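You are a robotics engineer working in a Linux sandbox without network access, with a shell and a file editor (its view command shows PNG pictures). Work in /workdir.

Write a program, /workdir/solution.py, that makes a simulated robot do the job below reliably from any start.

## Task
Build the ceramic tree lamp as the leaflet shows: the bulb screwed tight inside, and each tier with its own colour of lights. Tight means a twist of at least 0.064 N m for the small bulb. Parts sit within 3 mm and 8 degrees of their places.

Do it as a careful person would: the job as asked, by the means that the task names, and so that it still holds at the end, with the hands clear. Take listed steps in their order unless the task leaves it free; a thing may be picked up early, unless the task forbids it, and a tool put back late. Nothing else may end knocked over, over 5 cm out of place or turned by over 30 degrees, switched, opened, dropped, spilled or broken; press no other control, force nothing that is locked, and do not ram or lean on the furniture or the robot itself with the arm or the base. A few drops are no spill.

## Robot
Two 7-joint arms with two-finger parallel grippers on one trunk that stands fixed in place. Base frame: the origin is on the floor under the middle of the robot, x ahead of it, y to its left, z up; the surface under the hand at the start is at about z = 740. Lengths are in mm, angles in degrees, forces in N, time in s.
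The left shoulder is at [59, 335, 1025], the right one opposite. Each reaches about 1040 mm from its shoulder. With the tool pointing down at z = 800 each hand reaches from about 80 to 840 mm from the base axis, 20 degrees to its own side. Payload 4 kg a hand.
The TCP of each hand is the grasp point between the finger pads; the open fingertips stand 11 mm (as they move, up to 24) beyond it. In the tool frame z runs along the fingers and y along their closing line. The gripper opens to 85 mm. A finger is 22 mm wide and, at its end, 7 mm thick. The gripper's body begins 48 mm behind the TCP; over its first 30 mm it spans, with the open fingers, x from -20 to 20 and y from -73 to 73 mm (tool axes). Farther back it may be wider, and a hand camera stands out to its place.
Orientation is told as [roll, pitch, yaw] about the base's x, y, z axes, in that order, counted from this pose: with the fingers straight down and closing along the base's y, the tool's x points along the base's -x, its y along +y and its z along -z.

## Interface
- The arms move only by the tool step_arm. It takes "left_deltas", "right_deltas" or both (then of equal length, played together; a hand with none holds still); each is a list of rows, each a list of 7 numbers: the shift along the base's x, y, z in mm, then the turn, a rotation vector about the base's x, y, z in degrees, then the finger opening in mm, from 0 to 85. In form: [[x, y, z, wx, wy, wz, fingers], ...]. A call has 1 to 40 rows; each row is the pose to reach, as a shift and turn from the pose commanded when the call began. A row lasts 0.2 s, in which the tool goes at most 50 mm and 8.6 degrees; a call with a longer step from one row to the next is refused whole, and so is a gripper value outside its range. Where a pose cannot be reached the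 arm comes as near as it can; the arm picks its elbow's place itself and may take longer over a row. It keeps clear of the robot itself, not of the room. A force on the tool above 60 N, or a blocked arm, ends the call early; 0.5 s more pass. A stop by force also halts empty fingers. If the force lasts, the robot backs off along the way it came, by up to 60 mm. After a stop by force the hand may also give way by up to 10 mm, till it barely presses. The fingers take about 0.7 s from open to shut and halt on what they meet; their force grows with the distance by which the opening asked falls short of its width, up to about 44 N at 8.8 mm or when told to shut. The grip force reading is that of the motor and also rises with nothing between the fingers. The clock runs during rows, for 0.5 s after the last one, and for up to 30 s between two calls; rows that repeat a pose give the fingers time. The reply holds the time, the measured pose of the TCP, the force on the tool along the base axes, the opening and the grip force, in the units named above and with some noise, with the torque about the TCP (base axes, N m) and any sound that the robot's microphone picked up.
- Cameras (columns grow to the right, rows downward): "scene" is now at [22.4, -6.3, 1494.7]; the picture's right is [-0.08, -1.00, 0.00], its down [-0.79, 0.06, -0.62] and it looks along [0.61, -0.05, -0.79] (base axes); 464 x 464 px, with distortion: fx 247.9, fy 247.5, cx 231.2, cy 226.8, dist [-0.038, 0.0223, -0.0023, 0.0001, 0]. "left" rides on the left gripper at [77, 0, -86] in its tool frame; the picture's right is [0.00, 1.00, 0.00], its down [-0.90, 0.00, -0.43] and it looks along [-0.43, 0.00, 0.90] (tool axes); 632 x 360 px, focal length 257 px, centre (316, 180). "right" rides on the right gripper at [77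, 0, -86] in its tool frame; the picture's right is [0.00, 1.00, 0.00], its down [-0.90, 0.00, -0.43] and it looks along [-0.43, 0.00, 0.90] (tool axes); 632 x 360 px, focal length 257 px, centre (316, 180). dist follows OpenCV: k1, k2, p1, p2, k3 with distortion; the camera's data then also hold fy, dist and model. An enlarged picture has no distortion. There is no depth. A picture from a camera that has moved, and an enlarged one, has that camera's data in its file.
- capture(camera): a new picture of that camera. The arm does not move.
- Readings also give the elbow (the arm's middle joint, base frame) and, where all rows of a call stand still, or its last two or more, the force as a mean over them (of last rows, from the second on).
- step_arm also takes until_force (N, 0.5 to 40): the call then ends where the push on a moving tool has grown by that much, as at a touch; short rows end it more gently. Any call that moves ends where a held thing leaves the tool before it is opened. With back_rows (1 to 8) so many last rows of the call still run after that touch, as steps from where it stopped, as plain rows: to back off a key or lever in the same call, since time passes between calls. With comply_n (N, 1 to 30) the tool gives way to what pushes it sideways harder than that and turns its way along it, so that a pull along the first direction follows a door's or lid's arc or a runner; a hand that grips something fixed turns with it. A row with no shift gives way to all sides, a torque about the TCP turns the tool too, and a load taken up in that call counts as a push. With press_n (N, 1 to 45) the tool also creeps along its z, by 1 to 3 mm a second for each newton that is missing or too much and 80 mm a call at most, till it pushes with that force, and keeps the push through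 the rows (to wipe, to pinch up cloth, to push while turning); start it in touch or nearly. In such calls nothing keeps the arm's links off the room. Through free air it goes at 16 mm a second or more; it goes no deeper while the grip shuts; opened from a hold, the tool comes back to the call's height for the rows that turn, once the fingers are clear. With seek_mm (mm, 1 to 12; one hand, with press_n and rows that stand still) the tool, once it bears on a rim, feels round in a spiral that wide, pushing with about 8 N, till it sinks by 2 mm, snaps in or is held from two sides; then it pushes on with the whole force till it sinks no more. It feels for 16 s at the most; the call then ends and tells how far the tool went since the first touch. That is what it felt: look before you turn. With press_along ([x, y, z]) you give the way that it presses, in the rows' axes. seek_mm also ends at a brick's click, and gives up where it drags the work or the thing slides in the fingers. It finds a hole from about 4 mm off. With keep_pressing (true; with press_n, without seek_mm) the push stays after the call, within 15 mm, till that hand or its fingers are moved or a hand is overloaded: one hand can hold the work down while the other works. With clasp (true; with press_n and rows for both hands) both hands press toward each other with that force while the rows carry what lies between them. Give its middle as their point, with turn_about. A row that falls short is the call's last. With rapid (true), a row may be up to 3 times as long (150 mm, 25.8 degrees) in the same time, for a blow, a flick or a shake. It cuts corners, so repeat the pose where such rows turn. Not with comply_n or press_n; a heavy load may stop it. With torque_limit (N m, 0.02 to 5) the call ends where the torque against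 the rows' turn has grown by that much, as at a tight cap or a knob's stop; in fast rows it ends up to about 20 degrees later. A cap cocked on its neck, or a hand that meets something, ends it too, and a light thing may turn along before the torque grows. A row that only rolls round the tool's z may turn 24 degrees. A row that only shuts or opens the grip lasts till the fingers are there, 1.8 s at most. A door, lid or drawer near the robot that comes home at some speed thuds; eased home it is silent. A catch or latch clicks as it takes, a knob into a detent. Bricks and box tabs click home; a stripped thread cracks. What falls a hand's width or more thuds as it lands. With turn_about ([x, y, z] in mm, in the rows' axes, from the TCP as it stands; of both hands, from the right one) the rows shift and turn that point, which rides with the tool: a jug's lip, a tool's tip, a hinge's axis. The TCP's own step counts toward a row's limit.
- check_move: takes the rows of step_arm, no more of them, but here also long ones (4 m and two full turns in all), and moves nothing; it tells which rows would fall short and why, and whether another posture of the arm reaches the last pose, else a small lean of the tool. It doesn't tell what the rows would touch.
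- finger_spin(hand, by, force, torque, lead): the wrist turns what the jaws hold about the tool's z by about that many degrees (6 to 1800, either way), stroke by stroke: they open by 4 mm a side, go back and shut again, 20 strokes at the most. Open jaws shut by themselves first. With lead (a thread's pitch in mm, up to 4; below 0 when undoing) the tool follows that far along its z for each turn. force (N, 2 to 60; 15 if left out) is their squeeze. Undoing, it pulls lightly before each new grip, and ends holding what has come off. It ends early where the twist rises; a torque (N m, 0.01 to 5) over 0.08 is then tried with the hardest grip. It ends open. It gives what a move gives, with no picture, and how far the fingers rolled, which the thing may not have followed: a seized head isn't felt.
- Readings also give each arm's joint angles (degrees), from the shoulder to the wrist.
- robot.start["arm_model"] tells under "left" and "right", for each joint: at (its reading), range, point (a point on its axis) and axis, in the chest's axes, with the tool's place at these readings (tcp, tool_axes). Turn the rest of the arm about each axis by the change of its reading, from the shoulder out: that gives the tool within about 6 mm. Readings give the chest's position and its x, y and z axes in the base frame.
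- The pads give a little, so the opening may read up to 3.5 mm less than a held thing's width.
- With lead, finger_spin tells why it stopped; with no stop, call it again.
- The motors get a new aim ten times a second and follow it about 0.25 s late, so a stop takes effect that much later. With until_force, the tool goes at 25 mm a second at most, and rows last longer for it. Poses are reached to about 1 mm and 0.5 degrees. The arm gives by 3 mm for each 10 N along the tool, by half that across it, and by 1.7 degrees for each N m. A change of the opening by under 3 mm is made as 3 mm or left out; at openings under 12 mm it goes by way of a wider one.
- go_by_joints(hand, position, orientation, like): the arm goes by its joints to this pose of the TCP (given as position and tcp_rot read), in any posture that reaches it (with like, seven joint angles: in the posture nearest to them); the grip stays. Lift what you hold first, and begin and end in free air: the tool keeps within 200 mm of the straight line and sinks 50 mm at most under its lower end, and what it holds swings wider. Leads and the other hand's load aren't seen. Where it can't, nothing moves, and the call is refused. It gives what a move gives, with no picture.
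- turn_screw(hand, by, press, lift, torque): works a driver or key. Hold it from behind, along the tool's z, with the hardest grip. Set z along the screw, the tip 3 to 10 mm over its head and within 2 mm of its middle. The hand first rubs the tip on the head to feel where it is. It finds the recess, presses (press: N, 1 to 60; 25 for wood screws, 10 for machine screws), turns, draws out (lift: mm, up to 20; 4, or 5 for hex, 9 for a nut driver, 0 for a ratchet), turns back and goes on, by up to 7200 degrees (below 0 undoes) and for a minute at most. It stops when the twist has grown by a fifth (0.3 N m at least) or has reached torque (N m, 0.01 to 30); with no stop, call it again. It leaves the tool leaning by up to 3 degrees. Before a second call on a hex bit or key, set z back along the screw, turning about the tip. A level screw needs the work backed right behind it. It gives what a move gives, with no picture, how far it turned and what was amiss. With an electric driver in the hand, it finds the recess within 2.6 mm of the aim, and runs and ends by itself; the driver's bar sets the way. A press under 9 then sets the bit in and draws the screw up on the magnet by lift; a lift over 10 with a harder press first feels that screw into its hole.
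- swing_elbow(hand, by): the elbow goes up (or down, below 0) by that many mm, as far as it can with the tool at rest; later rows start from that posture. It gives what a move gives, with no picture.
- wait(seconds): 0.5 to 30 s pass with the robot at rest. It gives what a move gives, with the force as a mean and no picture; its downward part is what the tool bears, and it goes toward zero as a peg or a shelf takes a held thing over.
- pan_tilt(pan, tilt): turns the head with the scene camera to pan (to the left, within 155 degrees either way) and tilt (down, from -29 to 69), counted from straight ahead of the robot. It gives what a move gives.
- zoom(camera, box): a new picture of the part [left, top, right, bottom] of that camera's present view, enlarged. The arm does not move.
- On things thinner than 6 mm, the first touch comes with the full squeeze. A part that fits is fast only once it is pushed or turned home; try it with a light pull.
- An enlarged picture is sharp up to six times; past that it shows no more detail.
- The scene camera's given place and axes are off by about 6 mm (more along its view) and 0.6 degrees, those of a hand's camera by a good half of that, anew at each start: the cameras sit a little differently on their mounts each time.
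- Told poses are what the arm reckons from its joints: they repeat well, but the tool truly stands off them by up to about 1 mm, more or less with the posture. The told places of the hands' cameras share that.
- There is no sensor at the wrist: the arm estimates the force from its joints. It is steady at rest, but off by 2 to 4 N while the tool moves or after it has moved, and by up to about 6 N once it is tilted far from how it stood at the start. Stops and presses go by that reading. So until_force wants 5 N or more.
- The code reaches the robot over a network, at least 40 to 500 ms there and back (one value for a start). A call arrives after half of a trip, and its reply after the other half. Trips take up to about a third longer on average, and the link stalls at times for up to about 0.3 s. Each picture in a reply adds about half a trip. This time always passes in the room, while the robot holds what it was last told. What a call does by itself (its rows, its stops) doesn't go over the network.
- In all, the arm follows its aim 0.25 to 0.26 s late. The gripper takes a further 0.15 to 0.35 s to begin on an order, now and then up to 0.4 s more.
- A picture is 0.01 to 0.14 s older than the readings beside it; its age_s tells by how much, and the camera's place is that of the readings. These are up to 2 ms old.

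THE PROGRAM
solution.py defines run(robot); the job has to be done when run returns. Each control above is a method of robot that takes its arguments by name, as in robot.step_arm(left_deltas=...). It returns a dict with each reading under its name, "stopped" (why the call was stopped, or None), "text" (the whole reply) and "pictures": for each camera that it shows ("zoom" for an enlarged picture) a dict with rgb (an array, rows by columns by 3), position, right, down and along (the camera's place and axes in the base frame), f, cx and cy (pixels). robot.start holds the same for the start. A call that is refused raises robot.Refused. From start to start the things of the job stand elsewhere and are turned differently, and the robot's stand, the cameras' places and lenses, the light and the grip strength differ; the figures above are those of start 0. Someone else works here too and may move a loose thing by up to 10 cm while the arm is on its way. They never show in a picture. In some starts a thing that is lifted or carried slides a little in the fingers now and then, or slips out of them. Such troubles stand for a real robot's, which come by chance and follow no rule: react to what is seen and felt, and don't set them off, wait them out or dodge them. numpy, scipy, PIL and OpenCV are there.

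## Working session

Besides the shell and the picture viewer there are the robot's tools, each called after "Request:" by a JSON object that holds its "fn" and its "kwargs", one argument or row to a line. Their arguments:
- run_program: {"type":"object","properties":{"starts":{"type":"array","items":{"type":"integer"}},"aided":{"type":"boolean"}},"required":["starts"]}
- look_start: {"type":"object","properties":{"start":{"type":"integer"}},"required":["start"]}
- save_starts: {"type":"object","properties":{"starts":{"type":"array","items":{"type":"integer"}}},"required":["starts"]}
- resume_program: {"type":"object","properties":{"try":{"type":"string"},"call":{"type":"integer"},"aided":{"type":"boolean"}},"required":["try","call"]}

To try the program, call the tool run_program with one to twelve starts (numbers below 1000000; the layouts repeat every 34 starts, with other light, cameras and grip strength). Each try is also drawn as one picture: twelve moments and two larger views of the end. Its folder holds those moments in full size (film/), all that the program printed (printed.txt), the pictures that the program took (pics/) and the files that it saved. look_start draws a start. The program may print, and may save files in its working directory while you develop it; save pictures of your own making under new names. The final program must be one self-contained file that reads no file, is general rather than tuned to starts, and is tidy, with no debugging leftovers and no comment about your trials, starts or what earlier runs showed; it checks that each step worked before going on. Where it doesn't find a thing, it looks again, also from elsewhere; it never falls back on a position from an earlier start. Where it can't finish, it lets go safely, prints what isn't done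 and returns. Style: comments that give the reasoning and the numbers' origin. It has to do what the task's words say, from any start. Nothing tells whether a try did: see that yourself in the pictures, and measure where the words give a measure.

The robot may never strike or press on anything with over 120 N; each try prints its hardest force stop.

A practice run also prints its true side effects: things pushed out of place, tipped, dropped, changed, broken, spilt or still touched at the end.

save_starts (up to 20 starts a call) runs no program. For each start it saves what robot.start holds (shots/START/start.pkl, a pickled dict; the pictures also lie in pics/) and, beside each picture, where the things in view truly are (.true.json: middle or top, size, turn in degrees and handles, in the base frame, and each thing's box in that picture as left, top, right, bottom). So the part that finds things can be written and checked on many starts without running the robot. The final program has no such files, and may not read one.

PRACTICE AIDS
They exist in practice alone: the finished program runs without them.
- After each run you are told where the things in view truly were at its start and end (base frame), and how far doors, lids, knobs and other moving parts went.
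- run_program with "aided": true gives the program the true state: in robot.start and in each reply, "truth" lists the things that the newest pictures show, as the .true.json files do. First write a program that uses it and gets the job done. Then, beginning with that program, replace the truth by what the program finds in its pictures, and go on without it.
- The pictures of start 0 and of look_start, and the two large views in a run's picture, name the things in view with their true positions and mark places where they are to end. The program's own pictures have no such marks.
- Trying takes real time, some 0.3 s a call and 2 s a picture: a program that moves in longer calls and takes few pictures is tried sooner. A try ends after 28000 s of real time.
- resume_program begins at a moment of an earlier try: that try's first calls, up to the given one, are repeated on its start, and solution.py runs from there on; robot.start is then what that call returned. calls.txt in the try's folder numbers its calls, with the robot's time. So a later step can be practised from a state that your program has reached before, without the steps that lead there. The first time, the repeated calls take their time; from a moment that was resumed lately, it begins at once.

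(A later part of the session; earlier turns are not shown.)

View /workdir/dev/z.png

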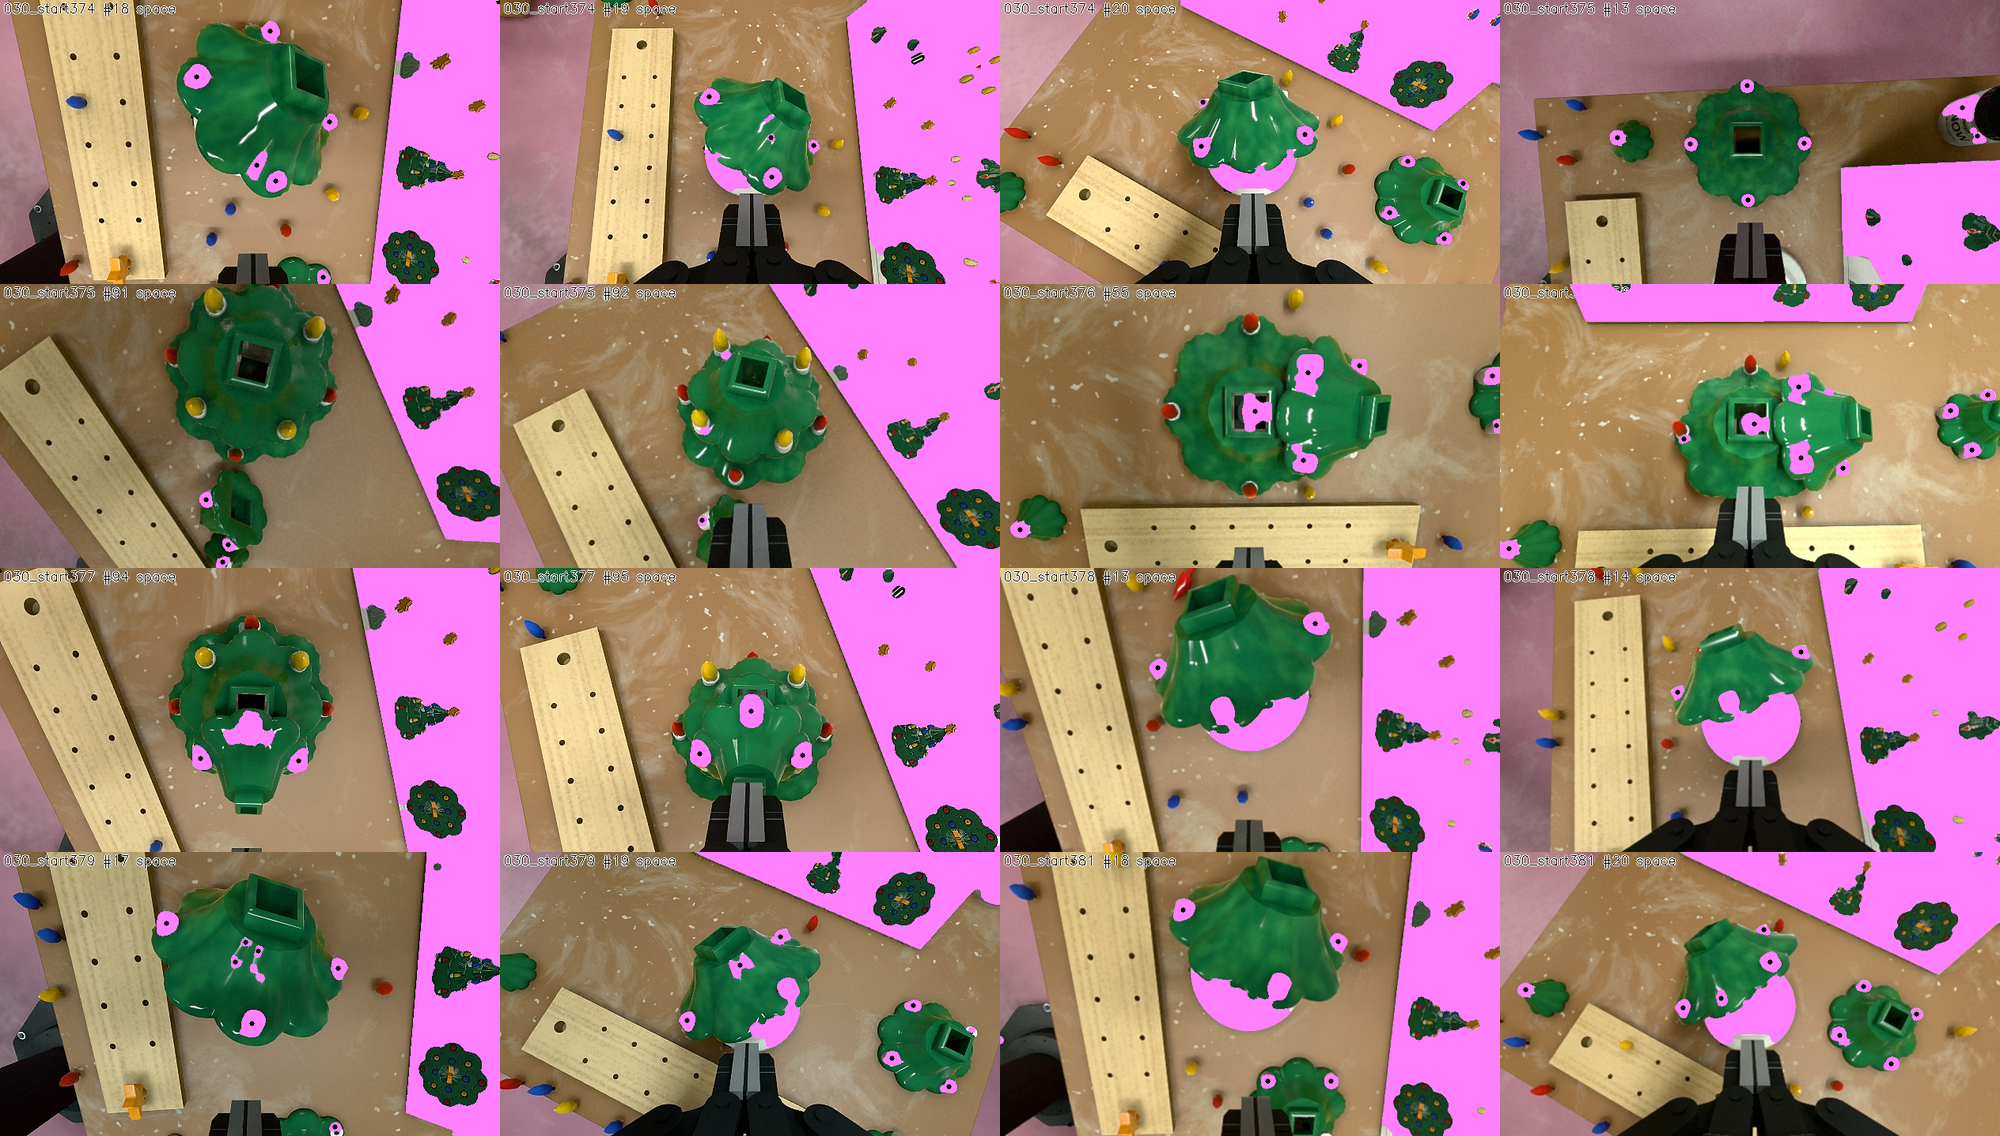

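```bash
cd /workdir; ls; wc -l dev/src/*; cat dev/build.sh
```

```text
__pycache__
dev
pics
runs
shots
solution.py
start0
   116 dev/src/a_head.py
   267 dev/src/b_view.py
   221 dev/src/c_arm.py
   126 dev/src/d_parts.py
   257 dev/src/e_find.py
   111 dev/src/f_room.py
   267 dev/src/g_bench.py
   136 dev/src/h_plan.py
   158 dev/src/i_hands.py
   204 dev/src/j_put.py
   305 dev/src/k_build.py
  2168 total
#!/bin/bash
# build.sh            -> dev build (with #D lines and dbg.py) ; build.sh final -> clean build ; other args are appended
cd /workdir
if [ "$1" = final ]; then cat dev/src/*.py | grep -v '  #D$' > solution.py; else cat dev/src/*.py dev/dbg.py "$@" > solution.py; fi
python3 -m py_compile solution.py
```

```bash
cd /workdir/dev; cat src/a_head.py src/b_view.py src/c_arm.py
```

```text
"""Builds the ceramic tree lamp.  Lengths are in mm, angles in degrees, forces in N."""
import collections
import contextlib
import functools
import itertools
import math

import cv2
import numpy as np
from scipy.optimize import least_squares
from scipy.spatial import ConvexHull, KDTree
from scipy.spatial.distance import cdist
from scipy.spatial.transform import Rotation

TABLE = 740.0                       # height of the table top, from the task
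UP = np.array([0.0, 0.0, 1.0])


class Trouble(Exception):
    """A step did not work out."""


class NoWay(Trouble):
    """No free way was found; nothing has moved."""


class Stuck(Trouble):
    """A part does not go home."""


# ---------------------------------------------------------------- geometry

def about(axis, angle):
    """The matrix of a turn about one of the axes 'x', 'y', 'z'."""
    c, s = math.cos(math.radians(angle)), math.sin(math.radians(angle))
    return np.array({'x': [[1, 0, 0], [0, c, -s], [0, s, c]],
                     'y': [[c, 0, s], [0, 1, 0], [-s, 0, c]],
                     'z': [[c, -s, 0], [s, c, 0], [0, 0, 1]]}[axis])


def turned(vector):
    return Rotation.from_rotvec(vector, degrees=True).as_matrix()


def wrap(angle, period=360.0):
    return (angle + period / 2) % period - period / 2


def bearing(v):
    return math.degrees(math.atan2(v[1], v[0]))


def heading(angle):
    return about('z', angle)[:, 0]


def norm(v):
    return float(np.linalg.norm(v))


def unit(v):
    return v / max(norm(v), 1e-9)


def angle_between(a, b):
    return math.degrees(math.acos(min(1.0, max(-1.0, float(unit(a) @ unit(b))))))


def circle(radius, z=0.0, count=24, x=0.0, y=0.0):
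    a = np.linspace(0, 2 * np.pi, count, endpoint=False)
    return np.c_[x + radius * np.cos(a), y + radius * np.sin(a), np.full(count, float(z))]


class Frame:
    """A place p and axes R (as columns); frame(points) maps points out of the frame."""

    def __init__(self, p=(0, 0, 0), R=None):
        self.p = np.array(p, float)
        self.R = np.eye(3) if R is None else np.array(R, float)

    def __call__(self, points):
        return np.asarray(points, float) @ self.R.T + self.p

    def __mul__(self, other):
        return Frame(self(other.p), self.R @ other.R)

    def inverse(self):
        return Frame(-self.R.T @ self.p, self.R.T)

    def shifted(self, by):
        return Frame(self.p + by, self.R)

    @property
    def yaw(self):
        return bearing(self.R[:, 0])

    @property
    def tilt(self):
        return angle_between(self.R[:, 2], UP)


def standing(p, yaw=0.0):
    return Frame(p, about('z', yaw))


def tool_pose(p, turn, lean=0.0, roll=0.0):
    """A hand with its camera on the side `turn`.  The fingers point away from straight
    down by `lean` towards that side, and their closing line is off the level by `roll`."""
    return Frame(p, about('z', turn) @ about('x', roll) @ about('y', -lean) @ np.diag([1.0, -1.0, -1.0]))


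def attitude(pose):
    """A hand's turn, lean and roll."""
    (_, y0, _), (_, y1, _), (x2, y2, z2) = pose.R
    return np.degrees([math.atan2(-y0, y1) + math.pi, math.atan2(x2, -z2), -math.asin(np.clip(y2, -1, 1))])


# ---------------------------------------------------------------- pictures

Bore = collections.namedtuple('Bore', 'radius cap', defaults=(0.0,))     # a round hole; the radius of a pale cap round it
UNKNOWN = 2                         # in a mask: neither the colour nor its absence can be seen here


def white_of(rgb):
    """A camera's colour cast, from the palest pixels that are not burnt out: the leaflet and the base."""
    pixels = rgb.reshape(-1, 3).astype(np.float32)
    pixels = pixels[pixels.max(1) < 253]
    white = pixels[pixels.min(1) >= np.percentile(pixels.min(1), 98.5)].mean(0)
    return white / white[1]


class View:
    """A picture without distortion and the camera that took it, which truly sits at `fix` in its told frame."""

    def __init__(self, picture, fix=Frame(), white=1.0):
        self.rgb, self.white = np.asarray(picture['rgb']), white
        self.size = np.array(self.rgb.shape[1::-1])
        self.told = Frame(picture['position'], np.array([picture[k] for k in ('right', 'down', 'along')]).T)
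        self.camera = self.told * fix
        self.f = float(picture['f'])
        self.middle = np.array([picture['cx'], picture['cy']]) - 0.5        # pixel 0 spans 0 to 1
        self.hidden = np.zeros(self.rgb.shape[:2], np.uint8)                # what the hand covers

    def project(self, points):
        seen = (np.asarray(points, float) - self.camera.p) @ self.camera.R
        return self.f * seen[..., :2] / np.maximum(seen[..., 2:], 1) + self.middle

    def rays(self, uv):
        uv = (np.asarray(uv, float) - self.middle) / self.f
        return np.concatenate([uv, np.ones_like(uv[..., :1])], -1) @ self.camera.R.T

    def at_height(self, uv, z):
        rays = self.rays(uv)
        return self.camera.p + rays * (z - self.camera.p[2]) / np.minimum(rays[..., 2:], -1e-3)

    def scale(self, point):
        """Pixels to the mm at that point."""
        return self.f / max(1.0, (point - self.camera.p) @ self.camera.R[:, 2])

    def shows(self, points):
        uv = self.project(points)
        inside = np.all((uv > 0) & (uv < self.size - 1), axis=-1)
        u, v = np.moveaxis(np.clip(uv, 0, self.size - 1).astype(int), -1, 0)
        return inside & (self.hidden[v, u] == 0)

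    def sample(self, image, points):
        """The image's values at a two-dimensional array of points."""
        return cv2.remap(image, self.project(points).astype(np.float32), None, cv2.INTER_LINEAR)

    def tint(self, points):
        """The middling colour at a two-dimensional array of points, with green as 1."""
        colour = np.median(self.sample(self.rgb, points)[self.shows(points)], axis=0)
        return colour / colour[1]

    def paint(self, image, pieces, value, wider=0):
        """Paints the outlines of convex pieces into an image of the picture's size."""
        for piece in pieces:
            ahead = (piece - self.camera.p) @ self.camera.R[:, 2] - 25      # what is nearer than 25 is cut off
            if ahead.max() <= 0:
                continue
            cuts = [(piece[i] * ahead[j] - piece[j] * ahead[i]) / (ahead[j] - ahead[i])
                    for i in np.flatnonzero(ahead <= 0) for j in np.flatnonzero(ahead > 0)]
            outline = cv2.convexHull(self.project(np.vstack([piece[ahead > 0], *cuts])).astype(np.int32))
            cv2.fillConvexPoly(image, outline, value)
            if wider:
                cv2.polylines(image, [outline], True, value, 2 * int(wider) + 1)

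    def channels(self):
        return np.moveaxis(cv2.GaussianBlur(self.rgb.astype(np.float32), (0, 0), 0.8) / self.white, 2, 0) + 2

    def pale(self):
        """Bright for white and for wood, dark for holes and strong colours."""
        return np.ascontiguousarray(np.minimum(self.channels[0], self.channels[1]))

    def slopes(self):
        """The relative change of each colour from pixel to pixel, along u and along v."""
        levels = cv2.GaussianBlur(np.log(self.rgb.astype(np.float32) + 20), (0, 0), 1.3)
        return np.gradient(levels, axis=1), np.gradient(levels, axis=0)

    def mask(self, colour):
        """Where the picture has this colour.  The bounds are ratios, which shade hardly changes,
        and lie midway between the parts' colours and those of the table and the tray."""
        r, g, b = self.channels
        bright = np.percentile(r[::4, ::4], 85)
        found = {'red': lambda: (r > 2.1 * g) & (r > 2.3 * b) & (r > 0.2 * bright),
                 'blue': lambda: (b > 1.4 * g) & (b > 1.5 * r) & (b > 0.12 * bright),
                 'yellow': lambda: (g > 0.5 * r) & (g < r) & (((r + g) / 2 - 2 * b > 0.28 * bright)
                                                              | (g < 0.74 * r) & (b < 0.39 * r) & (r > 0.8 * bright)),
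                 'green': lambda: (g > 1.2 * r) & (g > 1.15 * b) & (g > 0.07 * bright),
                 'white': lambda: (b > 0.78 * r) & (abs(g - r) < 0.16 * g) & (g > 0.6 * bright)}[colour]()
        return np.where(self.hidden, UNKNOWN, found).astype(np.uint8)


def plane_grid(frame, half, step):
    """Points on a square in the frame's xy plane: rows along y, columns along x."""
    line = np.arange(-round(half / step), round(half / step) + 1) * step
    x, y = np.meshgrid(line, line)
    return frame(np.stack([x, y, 0 * x], -1))


def hole_map(view, grid, step, radius):
    """How much each point of the grid looks like a dark hole with a pale rim all round, 0 to 1."""
    flat = view.sample(view.pale, grid)
    reach = math.ceil(1.9 * radius / step)
    y, x = np.mgrid[-reach:reach + 1, -reach:reach + 1] * step
    rim = (np.hypot(x, y) > 1.3 * radius) & (np.hypot(x, y) < 1.9 * radius)

    def mean(region):
        return cv2.filter2D(flat, -1, region.astype(np.float32) / region.sum())

    rims = np.min([mean(rim & (side >= 0)) for side in (x, -x, y, -y)], axis=0)
    return np.maximum(rims - mean(np.hypot(x, y) < 0.85 * radius), 0) / (rims + 25) * view.shows(grid)


def dark_spots(view, frame, half, radius):
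    """The points, up to `half` from the frame and in its xy plane, that look like holes of about this radius."""
    grid = plane_grid(frame, half, radius / 4)
    score = hole_map(view, grid, radius / 4, radius)
    return grid[(score > 0.3) & (score == cv2.dilate(score, np.ones((13, 13), np.uint8)))]


def fit_ring(view, frame, radius, dark_inside=True):
    """The middle of a round edge near the frame's origin and in its xy plane, or None."""
    span = min(0.4 * radius, 6)
    ways, radii = circle(1, count=48), radius + np.linspace(-span, span, 41)
    middle = np.zeros(3)
    for _ in range(3):
        spokes = frame(middle + ways[:, None] * radii[:, None])
        rise = np.gradient(cv2.GaussianBlur(view.sample(view.pale, spokes), (7, 1), 0), axis=1)
        rise *= 1 if dark_inside else -1
        edge = radii[rise.argmax(1)]
        usable = (rise.max(1) > 0.25 * np.percentile(rise.max(1), 75)) & view.shows(spokes).all(1)
        terms, slop = np.c_[ways[:, :2], np.ones(48)], 0.1 * span + 0.3 / view.scale(frame.p)
        weight = usable * 1.0
        for width in (6, 4, 2, 1, 1):
            x, y, size = np.linalg.lstsq(terms * weight[:, None], edge * weight, rcond=None)[0]
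            miss = np.abs(terms @ (x, y, size) - edge)
            weight = usable / (1 + (miss / (width * slop)) ** 2)
        middle = middle + (x, y, 0)
    if np.mean(usable & (miss < 1.5 * slop)) < 0.6 or abs(size - radius) > 0.55 * span:
        return None
    return frame(middle)


def find_hole(view, frame, bore, within):
    """The middle of a dark round hole up to `within` from the frame's origin, or None."""
    step = bore.radius / 5
    grid = plane_grid(frame, within + 2 * bore.radius, step)
    score = hole_map(view, grid, step, bore.radius) * (np.linalg.norm(grid - frame.p, axis=-1) <= within)
    if score.max() < 0.25:
        return None
    rough = Frame(grid.reshape(-1, 3)[score.argmax()], frame.R)
    middle = fit_ring(view, rough, bore.radius)
    if middle is None and bore.cap:                 # a glint may wipe out the hole's edge
        middle = fit_ring(view, rough, bore.cap, dark_inside=False)
    return middle


def fit_outline(view, mask, pieces, pose_of, spread):
    """Fits the outline of convex pieces to a mask.  pose_of(x) is their pose for the unknowns
    x, which are expected within `spread` of 0.  Returns the pose and the overlap, 0 to 1."""
    first = pose_of(np.zeros(len(spread)))
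    corners = view.project(first(np.vstack(pieces)))
    span = np.ptp(corners, axis=0).max()
    low = np.maximum(corners.min(0) - 0.3 * span, 0).astype(int)
    high = np.minimum(corners.max(0) + 0.3 * span, view.size).astype(int)
    if (high - low).min() < 4:
        return first, 0.0
    cell = max(1.0, span / 48)                      # 48 cells along the thing are plenty
    size = np.maximum(2, (high - low) / cell).astype(int)
    seen, hidden = (cv2.resize((mask[low[1]:high[1], low[0]:high[0]] == value).astype(np.float32), tuple(size),
                               interpolation=cv2.INTER_AREA) for value in (1, UNKNOWN))
    cells = (np.argwhere(hidden < 0.2)[:, ::-1] + 0.5) * (high - low) / size + low - 0.5

    def depth(pose):
        """How far each cell lies outside the outline, in cells."""
        nearest = np.full(len(cells), np.inf)
        for piece in pieces:
            uv = view.project(pose(piece))
            hull = uv[cv2.convexHull(uv.astype(np.float32), returnPoints=False)[:, 0]]
            sides = np.roll(hull, -1, 0) - hull
            normals = sides[:, ::-1] * (1, -1) / np.maximum(np.hypot(*sides.T), 1e-9)[:, None]
            nearest = np.minimum(nearest, (cells @ normals.T - (hull * normals).sum(1)).max(1))
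        return nearest / cell

    if len(cells) < 20:
        return first, 0.0
    x = np.zeros(len(spread))
    for blur in (3.0, 0.8):
        soft = cv2.GaussianBlur(seen, (0, 0), blur) / (cv2.GaussianBlur(1 - hidden, (0, 0), blur) + 1e-3)
        soft = soft[hidden < 0.2]
        x = least_squares(lambda x: np.r_[0.5 - 0.5 * np.tanh(0.85 * depth(pose_of(x)) / blur) - soft, x / spread],
                          x, x_scale=spread, max_nfev=12, ftol=1e-3).x
    inside, seen = depth(pose_of(x)) < 0, seen[hidden < 0.2]
    return pose_of(x), float(seen[inside].sum() / max(inside.sum() + seen[~inside].sum(), 12))


def contour(view, pieces, spacing):
    """Points along the joint outline of convex pieces, with its normals in the picture."""
    hulls = [piece[cv2.convexHull(view.project(piece).astype(np.float32), returnPoints=False)[:, 0]] for piece in pieces]
    outlines = [view.project(hull).astype(np.float32) for hull in hulls]
    points, normals = [], []
    for hull, outline in zip(hulls, outlines):
        ring = np.vstack([hull, hull[:1]])
        length = np.r_[0, np.cumsum(np.linalg.norm(np.diff(view.project(ring), axis=0), axis=1))]
        steps = np.arange(0, length[-1], spacing * view.scale(hull[0]))
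        here, ahead = (np.array([np.interp(steps + k, length, axis) for axis in ring.T]).T for k in (0, 1))
        for point, uv, onward in zip(here, view.project(here), view.project(ahead)):
            if all(cv2.pointPolygonTest(other, tuple(uv), True) < -1 for other in outlines if other is not outline):
                points.append(point)
                normals.append(unit(onward - uv)[::-1] * (1, -1))
    return np.array(points), np.array(normals)


def edge_strength(view, points, normals):
    """How well each row of points lies on edges with these normals, 0 to 1; hidden points count as 0.3."""
    along_u, along_v = (view.sample(slope, points) for slope in view.slopes)
    across = np.linalg.norm(along_u * normals[:, :1] + along_v * normals[:, 1:], axis=-1)
    along = np.linalg.norm(along_v * normals[:, :1] - along_u * normals[:, 1:], axis=-1)
    strength = np.maximum(across - along, 0)
    return np.where(view.shows(points), strength / (strength + 0.06), 0.3).mean(-1)


def find_pattern(view, frame, half, bore, pattern, merit):
    """Looks for a pattern of dark holes up to `half` from the frame, in its xy plane.  Of the
    poses that fit, the one with the most holes plus merit(pose) wins.  Returns it, fitted to the
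    holes' exact middles, and those by their number in the pattern; or None and no holes."""
    spots, apart = dark_spots(view, frame, half, bore.radius), cdist(pattern, pattern)
    pitch = apart[apart > 0].min()
    best, pose = 0, None
    for i, j in np.argwhere(abs(cdist(spots, spots) - pitch) < 1 + 0.04 * pitch):
        for k, m in np.argwhere(abs(apart - pitch) < 0.1) if i < j else ():
            R = about('z', bearing(spots[j] - spots[i]) - bearing(pattern[m] - pattern[k]))
            trial = Frame((spots[i] + spots[j] - R @ (pattern[k] + pattern[m])) / 2, R)
            value = np.exp(-(cdist(trial(pattern), spots).min(1) / 5) ** 2).sum()
            if value + 3 > best and (value := value + merit(trial)) > best:
                best, pose = value, trial
    if pose is None:
        return None, {}
    holes = {k: find_hole(view, standing(p), bore, 5) for k, p in enumerate(pose(pattern))}
    holes = {k: p for k, p in holes.items() if p is not None}
    if len(holes) < 2:
        return None, {}
    model, seen = pattern[list(holes)], np.array(list(holes.values()))
    a, b = (points[:, :2] @ (1, 1j) for points in (model - model.mean(0), seen - seen.mean(0)))
    R = about('z', np.angle(np.vdot(a, b), deg=True))
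    return Frame(seen.mean(0) - R @ model.mean(0), R), holes


def blobs(mask, least):
    """The connected parts of a mask with at least that many pixels, as (u, v) lists, largest first."""
    count, labels, stats, _ = cv2.connectedComponentsWithStats(mask)
    large = sorted((i for i in range(1, count) if stats[i, 4] >= least), key=lambda i: -stats[i, 4])
    return [np.argwhere(labels == i)[:, ::-1] for i in large]


def filled(mask):
    """The mask without its holes."""
    outlines, _ = cv2.findContours(mask, cv2.RETR_EXTERNAL, cv2.CHAIN_APPROX_SIMPLE)
    return cv2.drawContours(np.zeros_like(mask), outlines, -1, 1, cv2.FILLED)

# ---------------------------------------------------------------- the arms

UPPER_ARM, FOREARM, HAND_LENGTH = 420.8, 314.4, 309.3       # from robot.start["arm_model"]
# The hand camera in the tool frame, as the task gives it (columns: right, down, along).
CAMERA = Frame([77, 0, -86], np.array([[0, 1, 0], [-0.9028, 0, -0.43], [-0.43, 0, 0.9028]]).T)
PICTURE = (632, 360)
STANDOFF = 45.0                     # the hand looks at a part from this far back along its fingers


def fingertips(opening):
    """How far the fingertips stand beyond the TCP: 11 when open, 24 when shut (57 mm links)."""
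    return math.sqrt(57.2 ** 2 - (opening / 2 - 5.4) ** 2) - 32.5


@functools.cache
def hand_boxes(opening):
    """The hand as boxes in the tool frame, (low corner, high corner) each: from the task's figures and
    from pictures by the other hand.  The first six are the fingers' ends; the pads have round corners."""
    w, tip = opening / 2, fingertips(opening)
    finger = [(-11, 11, w, w + 7.5, tip - 37.5, tip - 2.5), (-8, 8, w, w + 7.5, tip - 6, tip),
              (-7.5, 7.5, w, w + 14, tip - 45, tip - 6), (-20, 20, w, w + 36, -48, tip - 39)]
    boxes = [box for x0, x1, y0, y1, z0, z1 in finger for box in ((x0, x1, y0, y1, z0, z1), (x0, x1, -y1, -y0, z0, z1))]
    boxes += [(-20, 20, -min(73, w + 42), min(73, w + 42), -100, -48),      # body
              (-46, 46, -46, 46, -355, -85),                                # wrist
              (65, 97, -15, 15, -116, -76), (30, 70, -15, 15, -130, -95),   # camera and its bracket
              (35, 85, -47, 47, -200, -126), (-52, -30, -25, 25, -127, -83)]
    return np.array(boxes, float).reshape(-1, 3, 2).transpose(0, 2, 1)


def box_corners(boxes):
    return np.array([block(*box.T.ravel()) for box in boxes])


class Link:
    """The robot, with its newest readings."""

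    def __init__(self, robot):
        self.robot = robot
        self.readings = dict(robot.start)

    def call(self, control, **arguments):
        try:
            reply = getattr(self.robot, control)(**arguments)
        except self.robot.Refused as refusal:
            raise Trouble(f'{control} was refused: {refusal}') from refusal
        self.readings.update(reply)
        return reply


class Arm:
    def __init__(self, link, side):
        self.link, self.side = link, side
        self.sign = 1 if side == 'left' else -1
        self.shoulder = np.array([59.0, 335.0 * self.sign, 1025.0])
        self.sag = np.zeros(3)              # told place less true place; see calibrate()
        self.aim = self.pose                # rows count from the commanded pose
        self.grip = 85.0
        self.focal = link.robot.start['pictures'][side]['f']
        self.fix = Frame()                  # true camera in the told one; see calibrate()
        self.white = None                   # the camera's colour cast, known once it is calibrated
        self.load = None                    # the thing in the fingers, with its pose in the tool frame
        self.lift_axes = np.eye(3)          # ahead, left and up, in the tool frame, when that was lifted
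        self.lost = None                    # one that has slipped out, where it was last held

    def read(self, name):
        return np.array(self.link.readings[f'{self.side}_{name}'], float)

    @property
    def pose(self):
        turn = Rotation.from_euler('xyz', self.read('tcp_rot'), degrees=True).as_matrix()
        return Frame(self.read('position') - self.sag, turn @ np.diag([-1.0, 1.0, -1.0]))

    @property
    def opening(self):
        return float(self.read('grip_width'))

    @property
    def held(self):
        return Thing(self.load.kind, self.pose * self.load.pose)

    def outward(self, p):
        return bearing(np.asarray(p)[:2] - self.shoulder[:2])

    def elbow_for(self, wrist):
        """The elbow's highest place for this place of the wrist."""
        far, way = norm(wrist - self.shoulder), unit(wrist - self.shoulder)
        along = (UPPER_ARM ** 2 - FOREARM ** 2 + far ** 2) / (2 * far)
        height = math.sqrt(max(UPPER_ARM ** 2 - along ** 2, 1.0))
        return self.shoulder + along * way + height * unit(UP - way[2] * way)

    def slack(self, pose):
        """How far the pose is, elbow up, from the nearest limit of the arm, in degrees or
        their like; below 0 it is not to be used.  The bounds keep 10 to 20 degrees off the
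        joints' ends, and off the straight wrist and the plumb upper arm, where two joints would spin."""
        wrist = pose.p - HAND_LENGTH * pose.R[:, 2]
        far = norm(wrist - self.shoulder)
        stretch = min(728 - far, (far - 275) / 2, (norm((wrist - self.shoulder)[:2]) - 150) / 2)
        if stretch < 0:
            return stretch
        elbow, out = self.elbow_for(wrist), self.outward(wrist)
        forearm, elbow_axis = unit(wrist - elbow), heading(out + 90)
        wrist_axis = unit(np.cross(forearm, pose.R[:, 2]))
        bend = angle_between(forearm, pose.R[:, 2])
        return min(stretch, 107 - bend, bend - 12, (105 - angle_between(elbow_axis, wrist_axis)) / 2,
                   155 - angle_between(wrist_axis, -pose.R[:, 1]), 2 * (82 - angle_between(elbow - self.shoulder, heading(out))))

    def between(self, a, b, fineness=1):
        """Poses from a to b, a row (or a part of one) apart.  The camera never swings through the side that
        faces the shoulder, where the last joint has its ends."""
        ends = []
        for pose in (a, b):
            turn, lean, roll = attitude(pose)
            out = self.outward(pose.p - HAND_LENGTH * pose.R[:, 2])
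            ends.append(np.r_[pose.p, out + wrap(turn - out), lean, roll])
        step = ends[1] - ends[0]
        count = max(1, math.ceil(fineness * max(norm(step[:3]) / 36, norm(step[3:]) / 7)))
        rows = [ends[0] + step * i / count for i in range(1, count)]
        return [tool_pose(r[:3], *r[3:]) for r in rows] + [b]

    def rows(self, poses):
        return [[*map(float, pose.p - self.aim.p),
                 *map(float, Rotation.from_matrix(pose.R @ self.aim.R.T).as_rotvec(degrees=True)),
                 float(self.grip)] for pose in poses]

    def step(self, poses, **options):
        """One call of step_arm.  Returns why it was stopped, or None."""
        reply = self.link.call('step_arm', **{self.side + '_deltas': self.rows(poses)}, **options)
        pose = self.pose
        on_aim = norm(pose.p - poses[-1].p) < 2.5 or 'out of reach' not in reply['text']
        self.aim = poses[-1] if on_aim and not reply['stopped'] and 'press_n' not in options else pose
        return reply['stopped'] or (None if on_aim else 'out of reach')

    def follow(self, poses):
        """Runs through the poses in free air, in calls that turn by less than 140 degrees."""
        for first in range(0, len(poses), 18):
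            stopped = self.step(poses[first:first + 18])
            if stopped:
                self.rest()
                self.check_grip()
                raise Trouble(f'the {self.side} arm stopped: {stopped}')

    def go(self, pose):
        self.follow(self.between(self.aim, pose))

    def line(self, pose, row):
        """Poses on the straight way to a near pose, `row` mm apart."""
        turn = Rotation.from_matrix(pose.R @ self.aim.R.T).as_rotvec(degrees=True)
        count = min(40, max(1, math.ceil(max(norm(pose.p - self.aim.p) / row, norm(turn) / 5))))
        return [Frame(self.aim.p + (pose.p - self.aim.p) * i / count, turned(turn * i / count) @ self.aim.R)
                for i in range(1, count + 1)]

    def fingers(self, opening):
        self.grip = opening
        self.step([self.aim])

    def check_grip(self):
        if self.load and self.opening < 3.5:        # the thinnest place on any part is 5
            self.lost, self.load = self.held, None
            raise Trouble(f'the {self.lost} has slipped out')

    def back_off(self):
        self.follow(self.line(self.aim.shifted(-STANDOFF * self.aim.R[:, 2]), 8))

    def rest(self, seconds=0.5):
        self.link.call('wait', seconds=seconds)

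    def raise_elbow(self):
        """The arm lets its elbow drift; a low one would sweep the table."""
        pose = self.pose
        sunk = self.elbow_for(pose.p - HAND_LENGTH * pose.R[:, 2])[2] - self.read('elbow')[2]
        if sunk > 60:
            self.link.call('swing_elbow', hand=self.side, by=float(sunk - 15))

    def straighten(self):
        """In free air: undoes a drift of the first and third joint against each other, which would end at their stops."""
        angles = self.read('joint angles')
        if angles[1] < 0 or abs(angles[2]) > 45:
            with contextlib.suppress(Trouble):
                self.link.call('go_by_joints', hand=self.side, position=self.read('position').tolist(),
                               orientation=self.read('tcp_rot').tolist(),
                               like=[-self.sign * self.outward(self.aim.p), 20, 0, 100, 0, 80, 0])
                self.aim = self.pose
            say('straighten', self.side, angles, self.read('joint angles'))  #D

    def is_tangled(self):
        """Whether a joint is near its end.  A straight elbow only means a long reach."""
        low, high = np.array(self.link.robot.start['arm_model'][self.side]['range']).T
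        angles = self.read('joint angles')
        return bool(np.delete(np.minimum(angles - low, high - angles), 3).min() < 5)

    def unwind(self, level):
        """Rises to that level and turns the last joint to the middle of its range."""
        self.step(self.line(self.aim.shifted(UP * max(0, level - self.aim.p[2])), 30))
        turn = -self.sign * self.read('joint angles')[6]
        self.follow([self.aim * Frame(R=about('z', part)) for part in np.linspace(0, turn, 25)[1:]])

    def camera(self, pose=None):
        return (pose or self.pose) * CAMERA * self.fix

    def pose_to_see(self, target, distance, turn, lean):
        """The pose that has the target 15 degrees above the picture's middle, clear of the fingers."""
        R = tool_pose((0, 0, 0), turn, lean).R
        return Frame(target - R @ CAMERA(distance * unit(np.array([0, -0.27, 1.0]))), R)

    def look(self, points=None):
        """A picture, enlarged to these points as far as it stays sharp; without points, the whole view."""
        box = [0, 0, *PICTURE]
        if points is not None:
            seen = self.camera().inverse()(points)
            uv = self.focal * seen[:, :2] / np.maximum(seen[:, 2:], 1) + np.array(PICTURE) / 2
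            low, high = np.clip(uv.min(0), 0, PICTURE), np.clip(uv.max(0), 0, PICTURE)
            half = np.array(PICTURE) / 2 * min(1.0, max(1 / 6, *((high - low) / PICTURE)))
            middle = np.clip((low + high) / 2, half, PICTURE - half)
            box = [int(round(v)) for v in (*(middle - half), *(middle + half))]
        picture = self.link.call('zoom', camera=self.side, box=box)['pictures']['zoom']
        view = View(dict(picture, position=picture['position'] - self.sag), self.fix, 1.0 if self.white is None else self.white)
        fingers = box_corners(hand_boxes(round(self.opening))[:8])
        view.paint(view.hidden, self.pose(fingers), 1, wider=0.012 * view.f)
        return view
```

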